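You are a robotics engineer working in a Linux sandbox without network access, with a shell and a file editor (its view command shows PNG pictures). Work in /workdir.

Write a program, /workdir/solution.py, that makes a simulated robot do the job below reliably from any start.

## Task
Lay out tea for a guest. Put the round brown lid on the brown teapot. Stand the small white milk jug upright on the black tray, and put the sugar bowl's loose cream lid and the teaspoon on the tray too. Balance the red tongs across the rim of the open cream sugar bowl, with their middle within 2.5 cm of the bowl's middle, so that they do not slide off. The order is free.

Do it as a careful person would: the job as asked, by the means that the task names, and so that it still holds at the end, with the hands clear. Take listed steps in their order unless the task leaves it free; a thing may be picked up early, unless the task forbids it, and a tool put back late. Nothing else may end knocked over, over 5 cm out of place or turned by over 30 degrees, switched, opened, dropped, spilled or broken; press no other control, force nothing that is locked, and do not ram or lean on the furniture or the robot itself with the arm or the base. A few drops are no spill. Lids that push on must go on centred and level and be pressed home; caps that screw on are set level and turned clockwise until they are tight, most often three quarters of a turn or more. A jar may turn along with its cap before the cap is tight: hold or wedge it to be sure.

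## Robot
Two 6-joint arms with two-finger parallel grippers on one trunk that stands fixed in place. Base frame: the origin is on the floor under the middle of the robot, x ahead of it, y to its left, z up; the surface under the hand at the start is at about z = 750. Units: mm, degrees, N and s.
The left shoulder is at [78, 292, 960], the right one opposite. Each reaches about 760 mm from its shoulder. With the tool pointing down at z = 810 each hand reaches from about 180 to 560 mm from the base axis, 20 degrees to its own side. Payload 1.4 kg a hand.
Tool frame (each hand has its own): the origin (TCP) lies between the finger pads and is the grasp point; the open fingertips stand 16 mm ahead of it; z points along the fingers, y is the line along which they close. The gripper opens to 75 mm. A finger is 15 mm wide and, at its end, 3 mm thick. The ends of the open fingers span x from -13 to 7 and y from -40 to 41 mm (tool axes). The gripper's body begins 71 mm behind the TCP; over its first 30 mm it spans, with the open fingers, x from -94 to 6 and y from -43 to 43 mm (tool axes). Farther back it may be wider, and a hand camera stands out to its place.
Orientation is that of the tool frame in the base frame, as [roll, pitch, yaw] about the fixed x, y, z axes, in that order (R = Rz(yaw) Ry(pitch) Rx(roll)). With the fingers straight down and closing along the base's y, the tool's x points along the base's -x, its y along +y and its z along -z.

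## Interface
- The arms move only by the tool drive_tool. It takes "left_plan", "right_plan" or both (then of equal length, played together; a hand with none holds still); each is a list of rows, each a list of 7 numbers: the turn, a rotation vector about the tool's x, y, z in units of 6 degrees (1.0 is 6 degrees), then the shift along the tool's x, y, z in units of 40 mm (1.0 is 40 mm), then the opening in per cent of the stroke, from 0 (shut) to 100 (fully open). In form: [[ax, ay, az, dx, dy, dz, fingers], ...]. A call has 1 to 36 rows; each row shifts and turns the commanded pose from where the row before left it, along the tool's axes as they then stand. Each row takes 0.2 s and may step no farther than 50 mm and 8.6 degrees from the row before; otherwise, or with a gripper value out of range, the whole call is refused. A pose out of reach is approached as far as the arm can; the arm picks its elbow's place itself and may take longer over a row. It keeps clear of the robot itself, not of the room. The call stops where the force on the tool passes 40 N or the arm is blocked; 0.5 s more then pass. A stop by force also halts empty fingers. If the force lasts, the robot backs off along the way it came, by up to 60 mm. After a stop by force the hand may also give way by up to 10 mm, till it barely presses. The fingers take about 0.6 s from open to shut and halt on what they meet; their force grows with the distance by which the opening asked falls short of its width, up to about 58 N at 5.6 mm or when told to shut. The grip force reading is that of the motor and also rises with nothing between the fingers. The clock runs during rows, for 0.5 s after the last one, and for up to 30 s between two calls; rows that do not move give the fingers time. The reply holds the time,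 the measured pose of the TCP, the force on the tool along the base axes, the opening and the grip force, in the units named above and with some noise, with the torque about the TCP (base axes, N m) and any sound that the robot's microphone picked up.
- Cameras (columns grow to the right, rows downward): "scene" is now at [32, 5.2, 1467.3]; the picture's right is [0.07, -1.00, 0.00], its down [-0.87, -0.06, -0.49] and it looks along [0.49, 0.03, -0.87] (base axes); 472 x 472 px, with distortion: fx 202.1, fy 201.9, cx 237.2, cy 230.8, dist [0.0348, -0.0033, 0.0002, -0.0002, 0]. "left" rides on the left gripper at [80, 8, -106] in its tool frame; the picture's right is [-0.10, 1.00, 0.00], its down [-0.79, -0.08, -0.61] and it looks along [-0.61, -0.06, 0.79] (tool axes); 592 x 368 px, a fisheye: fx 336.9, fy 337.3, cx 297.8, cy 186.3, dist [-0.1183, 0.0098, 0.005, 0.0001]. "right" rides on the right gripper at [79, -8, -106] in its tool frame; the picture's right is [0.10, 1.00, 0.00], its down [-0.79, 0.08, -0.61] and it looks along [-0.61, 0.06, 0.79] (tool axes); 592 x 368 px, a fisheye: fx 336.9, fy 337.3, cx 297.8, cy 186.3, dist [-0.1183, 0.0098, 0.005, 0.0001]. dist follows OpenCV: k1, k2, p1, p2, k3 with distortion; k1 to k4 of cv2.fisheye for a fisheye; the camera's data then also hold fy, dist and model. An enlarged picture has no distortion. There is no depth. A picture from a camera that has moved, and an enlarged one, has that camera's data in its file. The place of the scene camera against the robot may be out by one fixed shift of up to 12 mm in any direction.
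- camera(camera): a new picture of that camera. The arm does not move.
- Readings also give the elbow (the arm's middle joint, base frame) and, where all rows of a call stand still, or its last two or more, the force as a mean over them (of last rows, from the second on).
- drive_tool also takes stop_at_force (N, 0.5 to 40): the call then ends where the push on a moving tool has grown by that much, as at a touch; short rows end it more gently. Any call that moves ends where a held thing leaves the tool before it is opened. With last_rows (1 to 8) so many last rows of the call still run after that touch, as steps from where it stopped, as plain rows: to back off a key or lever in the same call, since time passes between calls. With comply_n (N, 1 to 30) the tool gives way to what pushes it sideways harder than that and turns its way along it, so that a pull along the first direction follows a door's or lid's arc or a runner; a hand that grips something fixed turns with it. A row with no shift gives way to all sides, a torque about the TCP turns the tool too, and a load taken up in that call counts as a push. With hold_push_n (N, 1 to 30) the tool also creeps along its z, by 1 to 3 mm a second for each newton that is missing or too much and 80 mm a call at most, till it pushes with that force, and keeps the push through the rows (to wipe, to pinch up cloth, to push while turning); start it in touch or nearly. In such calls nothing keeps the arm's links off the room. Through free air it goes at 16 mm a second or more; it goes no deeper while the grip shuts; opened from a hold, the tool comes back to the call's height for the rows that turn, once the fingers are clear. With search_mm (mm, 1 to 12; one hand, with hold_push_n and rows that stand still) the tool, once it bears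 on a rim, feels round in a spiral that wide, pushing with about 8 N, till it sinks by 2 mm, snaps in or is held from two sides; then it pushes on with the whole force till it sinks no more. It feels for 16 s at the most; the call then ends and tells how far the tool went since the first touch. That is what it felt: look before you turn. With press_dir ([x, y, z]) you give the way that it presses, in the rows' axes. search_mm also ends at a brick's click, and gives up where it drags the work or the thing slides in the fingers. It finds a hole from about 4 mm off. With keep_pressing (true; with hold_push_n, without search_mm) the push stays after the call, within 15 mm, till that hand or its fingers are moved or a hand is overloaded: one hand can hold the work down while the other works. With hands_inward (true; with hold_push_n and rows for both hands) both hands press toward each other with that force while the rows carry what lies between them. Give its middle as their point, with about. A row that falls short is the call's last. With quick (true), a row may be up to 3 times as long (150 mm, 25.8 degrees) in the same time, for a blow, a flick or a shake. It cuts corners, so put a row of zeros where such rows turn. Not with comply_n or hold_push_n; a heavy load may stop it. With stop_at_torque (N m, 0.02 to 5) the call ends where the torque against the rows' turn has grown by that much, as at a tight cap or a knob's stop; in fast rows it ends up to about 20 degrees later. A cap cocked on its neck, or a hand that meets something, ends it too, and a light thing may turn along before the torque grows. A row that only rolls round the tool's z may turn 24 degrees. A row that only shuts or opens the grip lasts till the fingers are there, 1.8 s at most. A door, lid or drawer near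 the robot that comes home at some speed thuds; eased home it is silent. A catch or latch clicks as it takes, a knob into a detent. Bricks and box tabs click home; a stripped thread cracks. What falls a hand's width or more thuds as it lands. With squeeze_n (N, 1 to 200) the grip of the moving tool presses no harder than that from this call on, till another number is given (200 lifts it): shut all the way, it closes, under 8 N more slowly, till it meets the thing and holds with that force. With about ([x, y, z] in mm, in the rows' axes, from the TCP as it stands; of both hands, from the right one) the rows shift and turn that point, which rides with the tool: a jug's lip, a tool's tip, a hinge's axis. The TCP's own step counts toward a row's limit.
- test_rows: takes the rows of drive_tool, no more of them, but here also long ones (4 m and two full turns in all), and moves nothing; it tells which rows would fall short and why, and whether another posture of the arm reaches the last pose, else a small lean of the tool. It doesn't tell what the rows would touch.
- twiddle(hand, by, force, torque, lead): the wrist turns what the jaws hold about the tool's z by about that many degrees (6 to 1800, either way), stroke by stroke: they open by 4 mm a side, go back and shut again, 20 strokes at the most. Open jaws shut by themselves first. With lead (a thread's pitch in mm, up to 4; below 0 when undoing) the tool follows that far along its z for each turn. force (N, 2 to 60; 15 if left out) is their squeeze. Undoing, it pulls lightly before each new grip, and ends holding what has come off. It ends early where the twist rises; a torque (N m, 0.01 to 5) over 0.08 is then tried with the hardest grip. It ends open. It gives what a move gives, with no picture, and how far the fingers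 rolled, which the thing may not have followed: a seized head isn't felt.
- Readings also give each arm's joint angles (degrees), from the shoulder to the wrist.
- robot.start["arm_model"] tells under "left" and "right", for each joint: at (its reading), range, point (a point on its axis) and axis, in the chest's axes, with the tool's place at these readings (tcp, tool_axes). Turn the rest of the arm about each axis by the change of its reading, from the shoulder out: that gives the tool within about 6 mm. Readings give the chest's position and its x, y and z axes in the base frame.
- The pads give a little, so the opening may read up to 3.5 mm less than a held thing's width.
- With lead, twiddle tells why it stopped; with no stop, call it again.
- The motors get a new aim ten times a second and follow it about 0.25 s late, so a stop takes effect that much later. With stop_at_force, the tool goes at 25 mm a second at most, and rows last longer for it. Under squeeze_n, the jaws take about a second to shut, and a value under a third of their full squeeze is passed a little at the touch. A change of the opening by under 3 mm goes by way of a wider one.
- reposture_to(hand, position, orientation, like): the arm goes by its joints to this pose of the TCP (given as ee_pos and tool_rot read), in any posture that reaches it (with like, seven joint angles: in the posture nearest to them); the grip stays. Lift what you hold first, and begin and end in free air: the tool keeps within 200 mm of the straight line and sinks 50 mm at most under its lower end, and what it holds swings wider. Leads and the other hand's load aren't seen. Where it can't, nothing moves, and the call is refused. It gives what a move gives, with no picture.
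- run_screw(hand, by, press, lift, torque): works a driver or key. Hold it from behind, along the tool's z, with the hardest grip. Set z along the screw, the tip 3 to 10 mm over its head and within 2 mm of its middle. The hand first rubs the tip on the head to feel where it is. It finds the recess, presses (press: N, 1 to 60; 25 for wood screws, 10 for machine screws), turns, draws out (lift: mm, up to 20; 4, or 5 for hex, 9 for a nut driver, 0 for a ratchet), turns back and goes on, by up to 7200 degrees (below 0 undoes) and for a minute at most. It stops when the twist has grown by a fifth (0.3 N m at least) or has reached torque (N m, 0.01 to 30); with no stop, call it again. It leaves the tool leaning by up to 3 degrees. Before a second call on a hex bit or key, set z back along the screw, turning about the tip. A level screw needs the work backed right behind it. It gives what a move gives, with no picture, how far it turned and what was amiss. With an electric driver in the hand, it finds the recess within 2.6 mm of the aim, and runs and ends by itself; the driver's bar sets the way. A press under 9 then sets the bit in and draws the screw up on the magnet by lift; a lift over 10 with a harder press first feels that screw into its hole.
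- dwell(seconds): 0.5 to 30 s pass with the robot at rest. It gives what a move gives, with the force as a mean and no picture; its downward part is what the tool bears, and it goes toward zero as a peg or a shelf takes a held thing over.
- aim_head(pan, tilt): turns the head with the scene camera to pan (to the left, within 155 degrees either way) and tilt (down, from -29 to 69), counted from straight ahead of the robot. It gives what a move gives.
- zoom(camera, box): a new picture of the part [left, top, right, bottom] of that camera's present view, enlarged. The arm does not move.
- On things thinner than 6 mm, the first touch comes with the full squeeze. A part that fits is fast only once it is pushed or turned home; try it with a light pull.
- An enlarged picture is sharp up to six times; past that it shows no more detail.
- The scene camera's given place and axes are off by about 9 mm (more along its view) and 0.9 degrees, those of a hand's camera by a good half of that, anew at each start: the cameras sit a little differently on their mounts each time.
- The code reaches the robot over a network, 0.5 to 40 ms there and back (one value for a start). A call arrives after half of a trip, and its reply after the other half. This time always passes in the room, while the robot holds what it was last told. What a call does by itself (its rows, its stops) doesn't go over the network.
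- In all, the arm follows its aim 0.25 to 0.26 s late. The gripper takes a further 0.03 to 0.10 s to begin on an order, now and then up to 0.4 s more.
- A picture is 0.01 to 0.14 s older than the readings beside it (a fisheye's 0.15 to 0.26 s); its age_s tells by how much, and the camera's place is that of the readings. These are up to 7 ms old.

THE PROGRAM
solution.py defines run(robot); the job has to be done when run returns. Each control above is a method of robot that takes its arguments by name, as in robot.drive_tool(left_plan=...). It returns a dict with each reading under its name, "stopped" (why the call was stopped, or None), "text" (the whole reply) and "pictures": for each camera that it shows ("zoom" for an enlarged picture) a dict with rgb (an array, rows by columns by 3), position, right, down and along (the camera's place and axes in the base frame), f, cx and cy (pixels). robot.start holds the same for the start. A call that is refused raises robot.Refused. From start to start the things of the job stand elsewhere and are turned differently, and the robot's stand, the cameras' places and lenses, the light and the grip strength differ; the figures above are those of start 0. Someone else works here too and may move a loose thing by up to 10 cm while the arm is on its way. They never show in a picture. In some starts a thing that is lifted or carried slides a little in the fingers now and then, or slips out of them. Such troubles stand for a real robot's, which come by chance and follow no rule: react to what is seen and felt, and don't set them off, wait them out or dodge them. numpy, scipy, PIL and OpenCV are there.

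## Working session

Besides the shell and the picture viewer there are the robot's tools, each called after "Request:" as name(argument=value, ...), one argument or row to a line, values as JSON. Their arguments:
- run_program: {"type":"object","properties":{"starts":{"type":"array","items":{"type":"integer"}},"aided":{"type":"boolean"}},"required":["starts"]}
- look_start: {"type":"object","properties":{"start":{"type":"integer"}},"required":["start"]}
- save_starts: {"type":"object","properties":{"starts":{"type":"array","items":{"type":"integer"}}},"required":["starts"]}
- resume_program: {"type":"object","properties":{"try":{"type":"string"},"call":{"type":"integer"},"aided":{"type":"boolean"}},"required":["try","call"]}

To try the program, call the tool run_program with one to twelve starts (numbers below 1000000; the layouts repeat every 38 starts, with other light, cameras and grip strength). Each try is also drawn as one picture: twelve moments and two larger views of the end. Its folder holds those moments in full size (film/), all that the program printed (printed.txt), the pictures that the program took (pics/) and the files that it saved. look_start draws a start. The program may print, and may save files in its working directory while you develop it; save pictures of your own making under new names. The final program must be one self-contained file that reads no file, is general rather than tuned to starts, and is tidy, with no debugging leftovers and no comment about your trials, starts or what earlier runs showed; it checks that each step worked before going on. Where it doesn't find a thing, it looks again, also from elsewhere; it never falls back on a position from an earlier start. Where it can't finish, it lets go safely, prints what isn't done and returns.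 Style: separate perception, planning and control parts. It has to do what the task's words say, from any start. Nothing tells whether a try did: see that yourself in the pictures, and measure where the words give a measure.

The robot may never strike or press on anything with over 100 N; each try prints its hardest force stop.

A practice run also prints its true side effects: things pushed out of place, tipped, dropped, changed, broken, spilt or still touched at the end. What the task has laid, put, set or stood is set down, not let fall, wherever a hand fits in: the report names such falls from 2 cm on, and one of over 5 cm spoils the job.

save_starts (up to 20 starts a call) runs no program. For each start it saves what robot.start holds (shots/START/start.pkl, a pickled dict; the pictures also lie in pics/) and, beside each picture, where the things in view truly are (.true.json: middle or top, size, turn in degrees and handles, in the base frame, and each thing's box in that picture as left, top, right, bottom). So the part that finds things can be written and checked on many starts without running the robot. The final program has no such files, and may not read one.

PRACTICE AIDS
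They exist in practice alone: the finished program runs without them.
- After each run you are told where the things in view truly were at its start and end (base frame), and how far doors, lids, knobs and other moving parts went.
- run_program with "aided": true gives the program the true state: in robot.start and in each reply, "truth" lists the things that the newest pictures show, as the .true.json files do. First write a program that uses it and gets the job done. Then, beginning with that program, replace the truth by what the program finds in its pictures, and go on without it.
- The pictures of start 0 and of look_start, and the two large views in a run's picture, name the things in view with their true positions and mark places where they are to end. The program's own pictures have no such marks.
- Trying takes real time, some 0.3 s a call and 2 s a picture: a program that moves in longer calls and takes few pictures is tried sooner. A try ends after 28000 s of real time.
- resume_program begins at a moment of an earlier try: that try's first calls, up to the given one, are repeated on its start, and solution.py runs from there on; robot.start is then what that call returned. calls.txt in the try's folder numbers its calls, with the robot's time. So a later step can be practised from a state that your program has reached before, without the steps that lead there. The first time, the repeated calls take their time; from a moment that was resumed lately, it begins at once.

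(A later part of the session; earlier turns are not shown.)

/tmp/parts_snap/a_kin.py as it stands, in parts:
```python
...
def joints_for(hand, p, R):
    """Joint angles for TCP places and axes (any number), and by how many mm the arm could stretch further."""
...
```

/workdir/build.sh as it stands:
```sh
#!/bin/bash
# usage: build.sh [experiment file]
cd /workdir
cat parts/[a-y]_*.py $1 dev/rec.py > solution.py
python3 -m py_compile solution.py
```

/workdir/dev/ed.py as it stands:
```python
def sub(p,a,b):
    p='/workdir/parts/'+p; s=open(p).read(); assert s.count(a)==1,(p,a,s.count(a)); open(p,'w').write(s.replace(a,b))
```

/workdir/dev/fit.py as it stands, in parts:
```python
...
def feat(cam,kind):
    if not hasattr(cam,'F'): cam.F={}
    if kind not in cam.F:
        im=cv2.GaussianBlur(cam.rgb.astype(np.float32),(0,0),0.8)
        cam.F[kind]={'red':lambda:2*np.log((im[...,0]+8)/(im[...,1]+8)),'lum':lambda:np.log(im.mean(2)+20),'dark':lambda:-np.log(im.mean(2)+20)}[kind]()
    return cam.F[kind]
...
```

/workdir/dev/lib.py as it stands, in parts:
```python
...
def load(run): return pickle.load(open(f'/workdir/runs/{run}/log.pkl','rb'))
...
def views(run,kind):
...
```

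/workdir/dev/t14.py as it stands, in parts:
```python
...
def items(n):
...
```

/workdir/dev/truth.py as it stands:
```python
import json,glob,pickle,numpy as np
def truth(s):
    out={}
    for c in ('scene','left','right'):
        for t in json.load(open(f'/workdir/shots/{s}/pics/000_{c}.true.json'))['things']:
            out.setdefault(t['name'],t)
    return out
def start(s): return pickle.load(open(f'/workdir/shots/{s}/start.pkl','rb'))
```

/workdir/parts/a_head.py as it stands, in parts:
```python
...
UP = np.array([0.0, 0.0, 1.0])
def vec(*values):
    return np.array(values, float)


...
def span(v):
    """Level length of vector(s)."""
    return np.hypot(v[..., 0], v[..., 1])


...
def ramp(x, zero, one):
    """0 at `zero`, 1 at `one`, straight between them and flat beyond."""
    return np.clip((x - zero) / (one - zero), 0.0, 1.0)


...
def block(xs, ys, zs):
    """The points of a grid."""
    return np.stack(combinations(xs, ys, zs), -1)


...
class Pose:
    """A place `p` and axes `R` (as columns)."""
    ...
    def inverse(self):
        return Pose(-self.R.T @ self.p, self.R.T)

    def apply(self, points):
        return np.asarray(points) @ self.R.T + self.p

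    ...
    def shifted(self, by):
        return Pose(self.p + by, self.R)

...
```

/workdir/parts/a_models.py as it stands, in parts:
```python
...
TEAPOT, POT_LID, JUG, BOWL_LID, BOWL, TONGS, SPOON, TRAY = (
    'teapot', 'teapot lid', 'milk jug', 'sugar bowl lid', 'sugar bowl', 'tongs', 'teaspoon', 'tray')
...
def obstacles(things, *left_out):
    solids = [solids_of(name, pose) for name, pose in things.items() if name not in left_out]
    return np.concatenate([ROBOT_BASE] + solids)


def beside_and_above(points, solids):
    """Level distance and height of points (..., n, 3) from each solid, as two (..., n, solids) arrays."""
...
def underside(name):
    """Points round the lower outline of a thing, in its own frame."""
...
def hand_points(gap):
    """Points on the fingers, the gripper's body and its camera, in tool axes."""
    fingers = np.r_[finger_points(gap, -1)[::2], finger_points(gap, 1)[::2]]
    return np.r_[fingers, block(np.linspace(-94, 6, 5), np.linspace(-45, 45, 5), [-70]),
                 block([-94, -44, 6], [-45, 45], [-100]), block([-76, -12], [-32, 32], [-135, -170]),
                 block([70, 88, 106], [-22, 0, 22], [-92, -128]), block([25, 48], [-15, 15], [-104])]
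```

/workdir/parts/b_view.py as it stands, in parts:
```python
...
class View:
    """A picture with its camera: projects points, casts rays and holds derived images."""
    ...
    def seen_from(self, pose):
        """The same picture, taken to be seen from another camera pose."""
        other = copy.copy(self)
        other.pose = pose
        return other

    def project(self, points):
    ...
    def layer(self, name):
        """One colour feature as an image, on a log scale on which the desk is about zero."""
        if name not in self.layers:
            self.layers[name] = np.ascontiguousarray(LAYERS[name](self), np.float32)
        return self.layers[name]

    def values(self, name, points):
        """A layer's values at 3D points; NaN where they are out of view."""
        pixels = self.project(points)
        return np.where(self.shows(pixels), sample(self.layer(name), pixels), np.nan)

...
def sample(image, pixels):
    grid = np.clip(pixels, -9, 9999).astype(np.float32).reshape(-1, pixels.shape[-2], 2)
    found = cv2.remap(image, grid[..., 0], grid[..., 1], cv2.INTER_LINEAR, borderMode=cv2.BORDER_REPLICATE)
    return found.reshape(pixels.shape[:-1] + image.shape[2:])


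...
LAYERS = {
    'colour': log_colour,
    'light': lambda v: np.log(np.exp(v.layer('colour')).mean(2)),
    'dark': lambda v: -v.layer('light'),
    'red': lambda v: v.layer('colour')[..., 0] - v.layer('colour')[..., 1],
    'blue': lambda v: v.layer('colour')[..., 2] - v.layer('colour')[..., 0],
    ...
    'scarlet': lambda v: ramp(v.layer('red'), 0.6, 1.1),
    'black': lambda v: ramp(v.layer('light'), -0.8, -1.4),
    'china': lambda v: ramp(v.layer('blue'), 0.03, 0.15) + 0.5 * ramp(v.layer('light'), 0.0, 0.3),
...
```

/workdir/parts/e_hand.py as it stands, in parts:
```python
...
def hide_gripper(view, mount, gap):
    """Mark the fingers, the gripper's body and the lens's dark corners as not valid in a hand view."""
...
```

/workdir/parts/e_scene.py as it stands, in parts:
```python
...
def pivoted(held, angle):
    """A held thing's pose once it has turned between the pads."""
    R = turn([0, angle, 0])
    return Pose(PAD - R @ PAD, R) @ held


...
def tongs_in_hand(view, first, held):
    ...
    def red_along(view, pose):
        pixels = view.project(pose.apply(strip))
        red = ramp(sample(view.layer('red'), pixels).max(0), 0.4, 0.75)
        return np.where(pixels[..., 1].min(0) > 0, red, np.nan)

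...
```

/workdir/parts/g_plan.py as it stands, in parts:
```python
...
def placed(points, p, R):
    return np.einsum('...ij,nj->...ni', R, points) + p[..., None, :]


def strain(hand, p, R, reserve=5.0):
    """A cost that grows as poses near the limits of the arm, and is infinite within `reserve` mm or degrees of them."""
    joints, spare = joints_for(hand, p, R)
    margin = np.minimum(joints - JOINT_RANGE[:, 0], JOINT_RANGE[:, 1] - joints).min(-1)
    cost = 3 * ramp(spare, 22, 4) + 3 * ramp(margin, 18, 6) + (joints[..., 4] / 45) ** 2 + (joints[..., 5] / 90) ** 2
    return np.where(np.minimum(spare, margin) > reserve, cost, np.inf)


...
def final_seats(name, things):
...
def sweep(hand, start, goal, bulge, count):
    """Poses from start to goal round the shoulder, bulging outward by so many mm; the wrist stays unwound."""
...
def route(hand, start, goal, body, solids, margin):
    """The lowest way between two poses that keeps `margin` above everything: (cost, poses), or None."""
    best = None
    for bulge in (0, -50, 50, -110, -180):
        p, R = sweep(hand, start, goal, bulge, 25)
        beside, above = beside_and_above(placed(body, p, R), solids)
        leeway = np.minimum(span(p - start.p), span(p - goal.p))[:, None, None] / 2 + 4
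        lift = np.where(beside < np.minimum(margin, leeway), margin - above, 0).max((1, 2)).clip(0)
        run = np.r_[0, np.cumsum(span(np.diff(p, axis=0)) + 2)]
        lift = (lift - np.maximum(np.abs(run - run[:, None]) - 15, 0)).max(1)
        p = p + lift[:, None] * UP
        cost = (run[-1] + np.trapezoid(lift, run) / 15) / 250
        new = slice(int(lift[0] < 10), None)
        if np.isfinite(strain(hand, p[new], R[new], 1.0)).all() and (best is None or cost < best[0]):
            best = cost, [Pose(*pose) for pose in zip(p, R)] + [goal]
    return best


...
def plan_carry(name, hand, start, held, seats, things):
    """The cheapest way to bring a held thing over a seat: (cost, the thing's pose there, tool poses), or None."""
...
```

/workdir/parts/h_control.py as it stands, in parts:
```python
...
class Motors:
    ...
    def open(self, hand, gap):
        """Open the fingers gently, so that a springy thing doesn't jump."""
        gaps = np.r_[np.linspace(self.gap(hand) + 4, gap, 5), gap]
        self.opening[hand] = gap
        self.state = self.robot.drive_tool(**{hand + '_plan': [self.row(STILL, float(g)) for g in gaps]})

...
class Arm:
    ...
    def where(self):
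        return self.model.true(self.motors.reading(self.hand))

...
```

View /workdir/v/a.png

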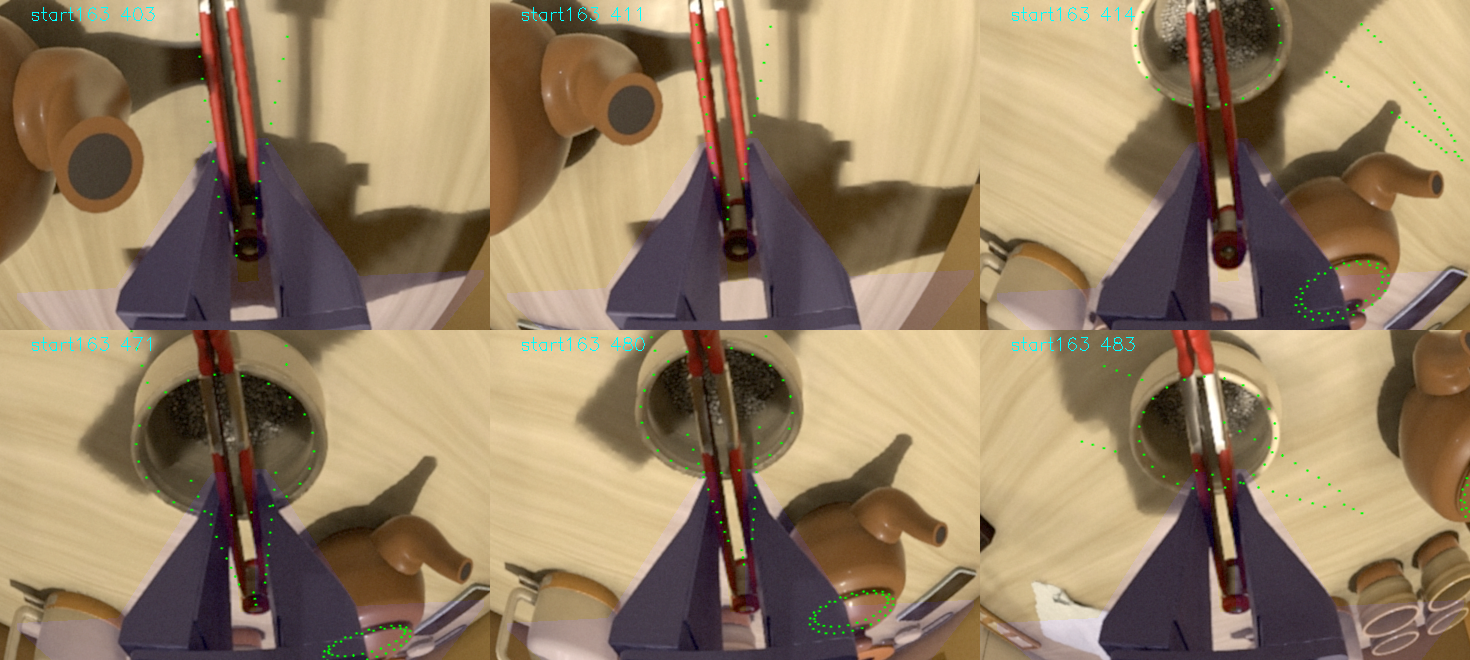

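```bash
cd /workdir/dev; cat > t76.py <<'EOF'
from lib import *
out=[]
for d in sorted(glob.glob('/workdir/runs/0[23]*/views.pkl')):
    run=d.split('/')[-2]
    O=[o for o in pickle.load(open(d,'rb')) if o['kind']=='hand']
    if not any(o.get('load')==TONGS and o.get('truth') for o in O): continue
    L=load(run); prev=None
    for o in O:
        if o.get('load')!=TONGS: prev=None; continue
        t=[t for t in o['truth'] or [] if t['name']==TONGS]
        e=dict(run=run,i=o['i'],pic=next(iter(L[o['i']][1]['pictures'].values())),mount=o['mount'],gap=o['gap'],pose=o['pose'],tool=o['tool'],held=o['held'],centre=t and t[0]['centre'],tilt=t[0].get('tilt') if t else None)
        if prev is None: prev=e
        else: out.append((prev,e))
pickle.dump(out,open('/tmp/tongs.pkl','wb')); print(len(out))
EOF
python3 t76.py; cat > t77.py <<'EOF'
from lib import *
def mk(o):
    v=View(o['pic']); hide_gripper(v,Pose(*o['mount']),o['gap']); tool=Pose(*o['tool']); return v.seen_from(tool.inverse()@Pose(*o['pose']))
def est(view, first, held, feat):
    def red_along(view, pose):
        pixels = view.project(pose.apply(strip))
        red = sample(feat(view), pixels).max(0)
        return np.where(pixels[..., 1].min(0) > 0, red, np.nan)
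    def slid(angle, x, z):
        return pivoted(held, angle).shifted(vec(x, 0, z))
    strip = block(np.arange(-120, 121, 1.5), np.arange(-12, 13, 2), [18]).reshape(13, -1, 3)
    red, best = red_along(first, held), np.zeros(3)
    for step in (3, 1):
        slides = best + step * block(np.arange(-12, 13), np.arange(-4, 5), np.arange(-2, 4))
        misfits = vec(*[np.nanmean((red_along(view, slid(*slide)) - red) ** 2) for slide in slides])
        k=np.argmin(misfits + slides**2 @ [2e-5, 1e-4, 2e-4]); best = slides[k]
    return best, misfits[k], slid(*best)
LAYERS['A']=lambda v: ramp(v.layer('red'),.4,.75)
LAYERS['B']=lambda v: ramp(2*v.layer('red')+v.layer('blue'),.3,.65)
LAYERS['C']=lambda v: ramp(2*v.layer('red')+v.layer('blue'),.4,.8)
E={k:[] for k in 'ABC'}
P=pickle.load(open('/tmp/tongs.pkl','rb'))
for a,b in P[int(sys.argv[1])::2]:
    f,v=mk(a),mk(b); held=Pose(*a['held']); tool=Pose(*b['tool']); s=''; show=False
    for k in 'ABC':
        best,m,p=est(v,f,held,lambda v:v.layer(k)); tilt=np.degrees(np.arccos((tool@p).R[2,2])); e=tilt-(b['tilt'] or 0)
        E[k].append((abs(e),m)); s+=' | %s %s %.3f tilt %.0f'%(k,best,m,tilt); show|=abs(e)>4.5 or m>.05 or abs(best[0])>5
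    if show: print(b['run'],b['i'],'true',b['tilt'],s,flush=True)
print({k:np.mean(v,0) for k,v in E.items()})
EOF
(python3 t77.py 0 > /tmp/o0 &  python3 t77.py 1 > /tmp/o1; wait); cat /tmp/o0 /tmp/o1
```

```text
166
021_start26 330 true 1  | A [0. 0. 0.] 0.022 tilt 1 | B [0. 0. 0.] 0.047 tilt 1 | C [ 0. -1.  2.] 0.060 tilt 1
023_start111 390 true 14  | A [-3. -2.  4.] 0.060 tilt 12 | B [-3. -2.  4.] 0.068 tilt 12 | C [-1.  1. -3.] 0.093 tilt 10
033_start132 349 true 0  | A [0. 0. 0.] 0.044 tilt 1 | B [0. 0. 0.] 0.072 tilt 1 | C [ 0.  1. -1.] 0.047 tilt 1
035_start163 490 true 31  | A [-1.  0. -1.] 0.123 tilt 32 | B [-1.  0. -1.] 0.113 tilt 32 | C [-3. -3.  5.] 0.141 tilt 34
{'A': array([0.58, 0.01]), 'B': array([0.57, 0.02]), 'C': array([0.57, 0.02])}
021_start14 510 true 6  | A [-2.  0. -1.] 0.024 tilt 3 | B [-2.  0. -1.] 0.032 tilt 3 | C [-5. -2.  4.] 0.057 tilt 6
021_start16 361 true 2  | A [ 3. -7.  1.] 0.063 tilt 4 | B [-1. -1.  2.] 0.076 tilt 0 | C [ 3. -7.  1.] 0.058 tilt 4
021_start21 356 true 1  | A [-1. -1.  2.] 0.054 tilt 1 | B [-2. -2.  4.] 0.059 tilt 2 | C [-3. -2.  5.] 0.052 tilt 3
021_start23 361 true 1  | A [0. 0. 0.] 0.072 tilt 1 | B [ 0.  0. -1.] 0.031 tilt 1 | C [ 0.  0. -1.] 0.070 tilt 1
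021_start29 360 true 7  | A [-4. -1.  3.] 0.107 tilt 2 | B [-4. -1.  3.] 0.084 tilt 2 | C [-4. -1.  3.] 0.124 tilt 2
022_start30 363 true 1  | A [ 1.  0. -1.] 0.026 tilt 1 | B [ 0.  0. -1.] 0.054 tilt 0 | C [ 0.  0. -1.] 0.082 tilt 0
022_start37 409 true 1  | A [-1. -1.  2.] 0.048 tilt 1 | B [-1. -1.  2.] 0.061 tilt 1 | C [-1. -1.  2.] 0.054 tilt 1
022_start55 397 true 4  | A [-5. -3.  7.] 0.068 tilt 4 | B [-5. -2.  5.] 0.075 tilt 4 | C [-6. -4.  8.] 0.065 tilt 5
023_start100 324 true 1  | A [0. 0. 1.] 0.050 tilt 1 | B [1. 0. 0.] 0.041 tilt 2 | C [1. 0. 0.] 0.041 tilt 2
023_start108 385 true 3  | A [-3. -1.  4.] 0.063 tilt 3 | B [-3.  0.  3.] 0.036 tilt 3 | C [-4. -1.  5.] 0.050 tilt 4
023_start111 384 true 5  | A [10.  3.  2.] 0.119 tilt 9 | B [-5. -2.  6.] 0.109 tilt 6 | C [9. 2. 5.] 0.118 tilt 8
023_start111 393 true 2  | A [-1. -1.  1.] 0.073 tilt 1 | B [-3. -2.  4.] 0.069 tilt 1 | C [-1.  1. -2.] 0.095 tilt 1
023_start111 453 true 1  | A [-1.  0.  1.] 0.134 tilt 1 | B [-1.  0.  1.] 0.109 tilt 1 | C [-1.  0.  1.] 0.151 tilt 1
023_start76 334 true 1  | A [0. 0. 0.] 0.036 tilt 1 | B [0. 0. 0.] 0.046 tilt 1 | C [0. 0. 0.] 0.064 tilt 1
023_start77 382 true 1  | A [ 0.  0. -1.] 0.050 tilt 1 | B [ 0.  1. -2.] 0.064 tilt 1 | C [ 0.  0. -1.] 0.054 tilt 1
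023_start78 382 true 1  | A [-1. -1.  2.] 0.051 tilt 1 | B [-2. -2.  4.] 0.056 tilt 2 | C [-2. -2.  4.] 0.056 tilt 2
023_start83 325 true 1  | A [-3. -2.  4.] 0.056 tilt 2 | B [-3. -1.  2.] 0.061 tilt 2 | C [23.  0.  1.] 0.056 tilt 24
023_start93 331 true 1  | A [0. 0. 0.] 0.047 tilt 0 | B [-1. -1.  2.] 0.051 tilt 1 | C [-2. -2.  4.] 0.045 tilt 2
024_start81 339 true 5  | A [ 0.  1. -4.] 0.032 tilt 0 | B [-2.  0. -1.] 0.025 tilt 2 | C [-2.  0. -1.] 0.017 tilt 2
024_start82 332 true 3  | A [ 0.  0. -1.] 0.038 tilt 1 | B [ 0.  1. -3.] 0.043 tilt 1 | C [ 1.  1. -4.] 0.050 tilt 2
024_start88 262 true 3  | A [ 1.  0. -1.] 0.058 tilt 4 | B [ 1.  1. -2.] 0.040 tilt 4 | C [ 1.  1. -2.] 0.054 tilt 4
024_start94 403 true 0  | A [0. 0. 0.] 0.065 tilt 1 | B [ 0.  1. -1.] 0.106 tilt 1 | C [-1. -1.  2.] 0.063 tilt 0
027_start126 274 true 1  | A [ 1. -4.  1.] 0.061 tilt 2 | B [0. 0. 0.] 0.045 tilt 1 | C [ 1.  1. -2.] 0.054 tilt 2
027_start130 348 true 1  | A [ 1.  0. -1.] 0.044 tilt 2 | B [ 1.  0. -1.] 0.041 tilt 2 | C [ 1.  0. -2.] 0.072 tilt 2
033_start132 352 true 1  | A [0. 0. 0.] 0.059 tilt 1 | B [-1. -1.  2.] 0.060 tilt 0 | C [ 0.  1. -1.] 0.051 tilt 1
033_start133 346 true 1  | A [-2. -2.  5.] 0.024 tilt 0 | B [-2. -1.  3.] 0.043 tilt 0 | C [-1. -1.  2.] 0.052 tilt 1
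033_start136 337 true 4  | A [-5. -3.  7.] 0.053 tilt 4 | B [-3. -1.  2.] 0.057 tilt 2 | C [-4. -2.  4.] 0.066 tilt 3
033_start143 331 true 2  | A [ 1.  1. -1.] 0.069 tilt 0 | B [0. 0. 0.] 0.082 tilt 1 | C [-1.  0.  1.] 0.081 tilt 2
034_start147 345 true 0  | A [ 0. -3.  2.] 0.090 tilt 0 | B [-2.  0.  2.] 0.095 tilt 2 | C [ 0. -1.  0.] 0.104 tilt 0
034_start149 334 true 0  | A [-2. -1.  3.] 0.078 tilt 2 | B [-1.  0.  1.] 0.052 tilt 1 | C [-2. -1.  3.] 0.084 tilt 2
034_start150 366 true 1  | A [ 0. -1.  1.] 0.045 tilt 0 | B [ 1.  1. -2.] 0.051 tilt 1 | C [ 1.  1. -2.] 0.059 tilt 1
034_start151 331 true 1  | A [-1. -1.  2.] 0.050 tilt 1 | B [-1.  0.  0.] 0.065 tilt 1 | C [ 0.  1. -1.] 0.055 tilt 0
034_start152 343 true 1  | A [-1. -1.  1.] 0.036 tilt 1 | B [ 0.  0. -1.] 0.043 tilt 0 | C [0. 0. 0.] 0.059 tilt 0
034_start154 354 true 1  | A [ 0.  0. -1.] 0.063 tilt 0 | B [ 0.  0. -1.] 0.086 tilt 0 | C [-1. -1.  2.] 0.091 tilt 1
035_start157 476 true 1  | A [ 1.  0. -2.] 0.045 tilt 1 | B [ 0.  0. -1.] 0.044 tilt 0 | C [ 0. -2.  2.] 0.064 tilt 0
035_start158 354 true 2  | A [ 0.  0. -1.] 0.066 tilt 1 | B [0. 0. 0.] 0.069 tilt 1 | C [ 1.  1. -3.] 0.065 tilt 2
035_start159 322 true 3  | A [-1.  0. -1.] 0.050 tilt 1 | B [-2.  0. -1.] 0.057 tilt 0 | C [-1.  0. -2.] 0.052 tilt 1
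035_start160 343 true 1  | A [0. 0. 0.] 0.044 tilt 1 | B [0. 0. 0.] 0.041 tilt 1 | C [0. 0. 0.] 0.052 tilt 1
035_start161 323 true 2  | A [-3. -2.  4.] 0.087 tilt 2 | B [-5. -4.  8.] 0.079 tilt 4 | C [-5. -4.  8.] 0.079 tilt 4
035_start162 423 true 1  | A [-1. -1.  3.] 0.029 tilt 0 | B [-1. -1.  4.] 0.067 tilt 0 | C [0. 0. 1.] 0.051 tilt 1
035_start163 414 true 12  | A [-16.   1.  -5.] 0.053 tilt 20 | B [-17.  -3.  -3.] 0.066 tilt 21 | C [-14.  -7.  -4.] 0.078 tilt 18
035_start163 483 true 2  | A [33. 12.  6.] 0.094 tilt 35 | B [0. 0. 0.] 0.130 tilt 2 | C [ 0. -1.  1.] 0.159 tilt 2
035_start163 493 true 1  | A [ 1.  1. -2.] 0.140 tilt 2 | B [0. 0. 1.] 0.129 tilt 1 | C [0. 0. 0.] 0.148 tilt 1
035_start164 306 true 2  | A [ 3. -6.  5.] 0.079 tilt 5 | B [1. 3. 2.] 0.056 tilt 3 | C [1. 3. 1.] 0.063 tilt 3
{'A': array([1.28, 0.04]), 'B': array([0.99, 0.05]), 'C': array([1.14, 0.05])}
```

```bash
cd /workdir/dev; cat t11.py; python3 t11.py > /tmp/t11_old 2>&1; cat > e1.py <<'EOF'
from ed import sub
sub('e_scene.py', '''        red = ramp(sample(view.layer('red'), pixels).max(0), 0.4, 0.75)
''', '''        red = sample(view.layer('red, not brown'), pixels).max(0)
''')
sub('b_view.py', '''    'black': lambda''', '''    'red, not brown': lambda v: ramp(2 * v.layer('red') + v.layer('blue'), 0.3, 0.65),
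    'black': lambda''')
sub('g_plan.py', '''        cost = (run[-1] + np.trapezoid(lift, run) / 15) / 250
        new = slice(int(lift[0] < 10), None)
        if np.isfinite(strain(hand, p[new], R[new], 1.0)).all() and (best is None or cost < best[0]):
            best = cost, [Pose(*pose) for pose in zip(p, R)] + [goal]
    return best
''', '''        cost = (run[-1] + np.trapezoid(lift, run) / 15) / 250
        strains = strain(hand, p, R, 1.0)[int(lift[0] < 10):]
        if np.isfinite(strains).all():
            ways.append((cost + strains.mean() / 2, cost, [Pose(*pose) for pose in zip(p, R)] + [goal]))
    return min(ways, key=lambda way: way[0])[1:] if ways else None
''')
sub('g_plan.py', '''    """The lowest way between two poses that keeps `margin` above everything: (cost, poses), or None."""
    best = None
''', '''    """A low and easy way between two poses that keeps `margin` above everything: (cost, poses), or None."""
    ways = []
''')
EOF
PYTHONPATH=. python3 e1.py; python3 t11.py > /tmp/t11_new 2>&1; diff /tmp/t11_old /tmp/t11_new | cut -c1-200 | head -12; cat > t78.py <<'EOF'
from lib import *
o=[o for o in views('035_start157','hand') if o['i']==220][0]
held=Pose(*o['held'])
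c=plan_carry(BOWL_LID,'left',o['tool'],held,final_seats(BOWL_LID,o['things']),o['things'])
print(c[0],c[1].p,np.array([joints_for('left',p.p,p.R)[1] for p in c[2]]).round())
EOF
python3 t78.py
```

```text
from lib import *
from t4 import tpose
def true_things(s):
    T=truth(s); th={n:tpose(T,n) for n in RIMS}; th[SPOON]=tpose(T,SPOON); th[TRAY]=tpose(T,'leather tray'); t=tpose(T,TONGS); th[TONGS]=Pose(t.apply([0,-8,0]),t.R); return th
def desc(P):
    g=P.grasp; return '%s%.0f/%.0f %.1f%s'%(P.hand[0],np.degrees(np.arcsin(-g.R[2,0])),wrap(bearing(g.R[:,1])-90-bearing(g.p-SHOULDERS[P.hand])),P.cost,'' if P.final else ' RELAY')
def bare(th):
    pl=block(np.arange(300, 541, 30), np.arange(-150, 301, 30), [DESK]); return pl[(clearance(pl[:,None],obstacles(th))>70)&~(np.abs(th[TRAY].local(pl)[:,:2])<TRAY_HALF).all(1)]
def sim(s,th):
    o=[]; W=[]
    while (todo:=[n for n in GOALS if not is_done(n,th)]) and len(o)<9:
        m=choose_move(todo,th,bare(th),[])
        if not m: o.append('FAIL '+str(todo)); break
        n=m.name; held=m.grasp.inverse()@th[n]; c=plan_carry(n,m.hand,m.grasp.shifted(LIFT*UP),held,m.seats,th); th[n]=c[1]; W.append((n,[p@held for p in c[2]]))
        o.append({POT_LID:'P',BOWL_LID:'B',SPOON:'S',JUG:'J',TONGS:'T'}[n]+':'+desc(m))
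    return o,W
if __name__=='__main__':
  R={}
  for s in map(int,sys.argv[1:]) if sys.argv[1:] else range(38):
    t0=time.time(); o,W=sim(s,true_things(s)); R[s]=[(n,np.array([p.p for p in w])) for n,w in W]; print(s,' | '.join(o),'%.0fs'%(time.time()-t0),flush=True)
  pickle.dump(R,open('/tmp/routes.pkl','wb'))
12c12
< 11 P:l30/0 2.4 | B:l30/-30 4.3 | S:r30/71 6.4 | J:r25/-20 5.9 | T:l5/94 2.2 1s
---
> 11 P:l30/0 2.4 | B:l30/-30 4.3 | S:r30/71 6.4 | J:r25/-20 5.9 | T:l5/94 2.2 2s
28c28
< 27 P:l35/0 2.6 | B:l30/-10 3.0 | S:r15/50 4.5 | T:l5/90 2.5 | J:l45/30 9.3 3s
---
> 27 P:l35/0 2.6 | B:l30/-10 3.0 | S:r15/50 4.5 | T:l5/90 2.5 | J:l45/30 9.3 4s
37c37
< 36 P:l30/-40 3.1 | B:l40/0 4.4 | S:r10/51 3.4 | J:r50/10 4.3 | T:l10/67 1.9 0s
---
> 36 P:l30/-40 3.1 | B:l40/0 4.4 | S:r10/51 3.4 | J:r50/10 4.3 | T:l10/67 1.9 1s
6.005537475372922 [ 406.49 -196.    755.  ] [53. 45. 36. 28. 21. 16. 12.  8.  6.  4.  2.  2.  2.  4.  6.  9. 16. 23. 31. 37. 43. 50. 58. 65. 72. 72.]
```

```bash
cd /workdir/dev; cat >> t78.py <<'EOF'
L=load('035_start157'); d=L[221][1]; print(d['text'][:900]); print(len(d['args']['left_plan']), d['stopped'])
body = np.r_[hand_points(22), held.apply(underside(BOWL_LID))]; start=o['tool']; goal=c[2][-1]; solids=obstacles(o['things'],BOWL_LID); margin=20
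for bulge in (0, -50, 50, -110, -180):
        p, R = sweep('left', start, goal, bulge, 25)
        beside, above = beside_and_above(placed(body, p, R), solids)
        leeway = np.minimum(span(p - start.p), span(p - goal.p))[:, None, None] / 2 + 4
        lift = np.where(beside < np.minimum(margin, leeway), margin - above, 0).max((1, 2)).clip(0)
        run = np.r_[0, np.cumsum(span(np.diff(p, axis=0)) + 2)]
        lift = (lift - np.maximum(np.abs(run - run[:, None]) - 15, 0)).max(1)
        p = p + lift[:, None] * UP
        j,sp=joints_for('left',p,R); print(bulge,lift.max(),sp.min(),j.min(0),j.max(0),(run[-1] + np.trapezoid(lift, run) / 15) / 250,strain('left',p,R,1.).mean())
EOF
python3 t78.py; grep -l "short by" ../runs/0[23]*/dbg.txt
```

```text
6.005537475372922 [ 406.49 -196.    755.  ] [53. 45. 36. 28. 21. 16. 12.  8.  6.  4.  2.  2.  2.  4.  6.  9. 16. 23. 31. 37. 43. 50. 58. 65. 72. 72.]
time_s: 207.6
left_ee_pos: [579.8, -104.8, 897.5]
left_tool_rot: [179.6, 45.8, 136.0]
left_wrist_force: [-2.0, 1.2, 0.5]
left_torque: [-0.02, -0.11, -0.05]
left_finger_gap: 18.6
left_gripper_force: 30.1
left_joint angles: [37.1, 73.3, 0.0, 16.4, 44.6, 85.4, -4.8]
left_elbow: [278.2, 134.9, 1036.1]
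left hand out of reach, approached as far as the arm can: row 11 (row 11: the arm is stretched; short by 8.0 mm and 1.0 degrees)
right_ee_pos: [222.8, -480.0, 999.7]
right_tool_rot: [179.8, -0.2, 135.3]
right_wrist_force: [0.0, -0.2, -0.1]
right_torque: [0.01, 0.02, -0.04]
right_finger_gap: 75.0
right_gripper_force: 0.2
right_joint angles: [-47.5, 3.5, 0.0, 96.6, 80.2, 89.8, -2.8]
right_elbow: [84.1, -327.0, 1224.1]
left joints allow a turn about the tool's z of: [110.0, -120.0]
chest position: [0.0, 0.2, 960.1]
chest axes: [[1.0, 0.0, 0.0], [0.0, 1.0, 0.0], [0.0, 0.0, 1.0]]
head pan, tilt: [8.
25 None
0 89.8890380859375 36.7718382682379 [-55.04  47.8   57.28   7.76  -7.85  -8.02] [-23.84  54.91  74.97  27.02  -0.06   0.03] 8.049671975849682 0.013143380471255321
-50 90.193115234375 43.169199123021656 [-55.04  36.03  60.97   7.76  -7.85  -8.02] [-23.84  53.24  82.67  24.14  -0.06   0.03] 8.82813500431539 0.013347320790751724
50 62.7921142578125 2.0243210633549324 [-55.04  52.22  23.91   7.76  -7.85  -8.02] [-23.84  71.42  74.97  39.62  -0.06   0.03] 5.770878392617796 1.5098212279532464
-110 90.193115234375 46.30160805179992 [-55.04  23.49  62.68   2.03  -7.85  -8.02] [-23.84  54.07 102.09  20.16  -0.06   0.03] 8.818239785344225 0.013643378171485492
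-180 90.3450927734375 44.91600154380063 [-55.04  12.78  61.93  -9.52  -7.85  -8.02] [-23.84  53.67 126.26  19.78  -0.06   0.03] 8.739412186051654 0.014091766339604975
../runs/021_start14/dbg.txt
../runs/022_start32/dbg.txt
../runs/035_start157/dbg.txt
```

```bash
cd /workdir/dev; cat > e1.py <<'EOF'
from ed import sub
sub('g_plan.py', '''        cost = (run[-1] + np.trapezoid(lift, run) / 15) / 250
        strains = strain(hand, p, R, 1.0)[int(lift[0] < 10):]
        if np.isfinite(strains).all():
            ways.append((cost + strains.mean() / 2, cost, [Pose(*pose) for pose in zip(p, R)] + [goal]))
    return min(ways, key=lambda way: way[0])[1:] if ways else None
''', '''        cost = (run[-1] + np.trapezoid(lift, run) / 15) / 250
        if np.isfinite(strain(hand, p, R, 10.0 if bulge > 0 else 1.0)[int(lift[0] < 10):]).all():
            ways.append((cost, [Pose(*pose) for pose in zip(p, R)] + [goal]))
    return min(ways, key=lambda way: way[0], default=None)
''')
sub('g_plan.py', '''"""A low and easy way between''', '''"""The lowest way between''')
EOF
PYTHONPATH=. python3 e1.py; python3 t11.py > /tmp/t11_new 2>&1; diff <(sed 's/ [0-9]*s$//' /tmp/t11_old) <(sed 's/ [0-9]*s$//' /tmp/t11_new) | cut -c1-200 | head; python3 t78.py | head -1; grep -h -A1 "short by" ../runs/021_start14/dbg.txt ../runs/022_start32/dbg.txt | grep -v right_ee | cut -c1-200; cd ..; ./build.sh
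```

```text
6c6
< 5 P:l45/0 2.2 | B:l45/-10 7.1 | S:r10/-1 2.9 | J:r25/30 3.7 | T:l10/67 2.2
---
> 5 P:l45/0 2.2 | S:r10/-1 1.9 | J:r25/30 2.9 | B:l40/0 4.1 | T:l10/67 2.2
34c34
< 33 S:r10/-16 2.2 | J:r40/-20 3.3 | T:l10/-88 2.5 | B:l50/-10 12.6 | P:l55/0 13.3
---
> 33 S:r10/-16 2.2 | J:r40/-20 3.3 | T:l15/-88 2.6 | B:l50/-10 12.6 | P:l55/0 13.3
8.284331058604808 [ 406.49 -196.    755.  ] [49. 46. 44. 40. 37. 37. 38. 39. 40. 41. 41. 42. 43. 44. 48. 49. 49. 50. 51. 56. 60. 64. 68. 71. 72. 72.]
355 355.6       stop: ch, approached as far as the arm can: row 2 (row 2: the arm can't take that pose from this posture; short by 20.0 mm and 0.0 degrees)
--
356 356.3       stop: ch, approached as far as the arm can: row 1 (row 1: the arm can't take that pose from this posture; short by 12.0 mm and 0.0 degrees)
--
357 357.0       stop: ch, approached as far as the arm can: row 1 (row 1: the arm can't take that pose from this posture; short by 6.0 mm and 0.0 degrees)
--
541 554.4       stop: ut of reach, approached as far as the arm can: row 23 (row 23: the arm would meet the robot's body; short by 5.0 mm and 2.0 degrees)
right joints allow a turn about the tool's z of: [120.0, 0.0]
```

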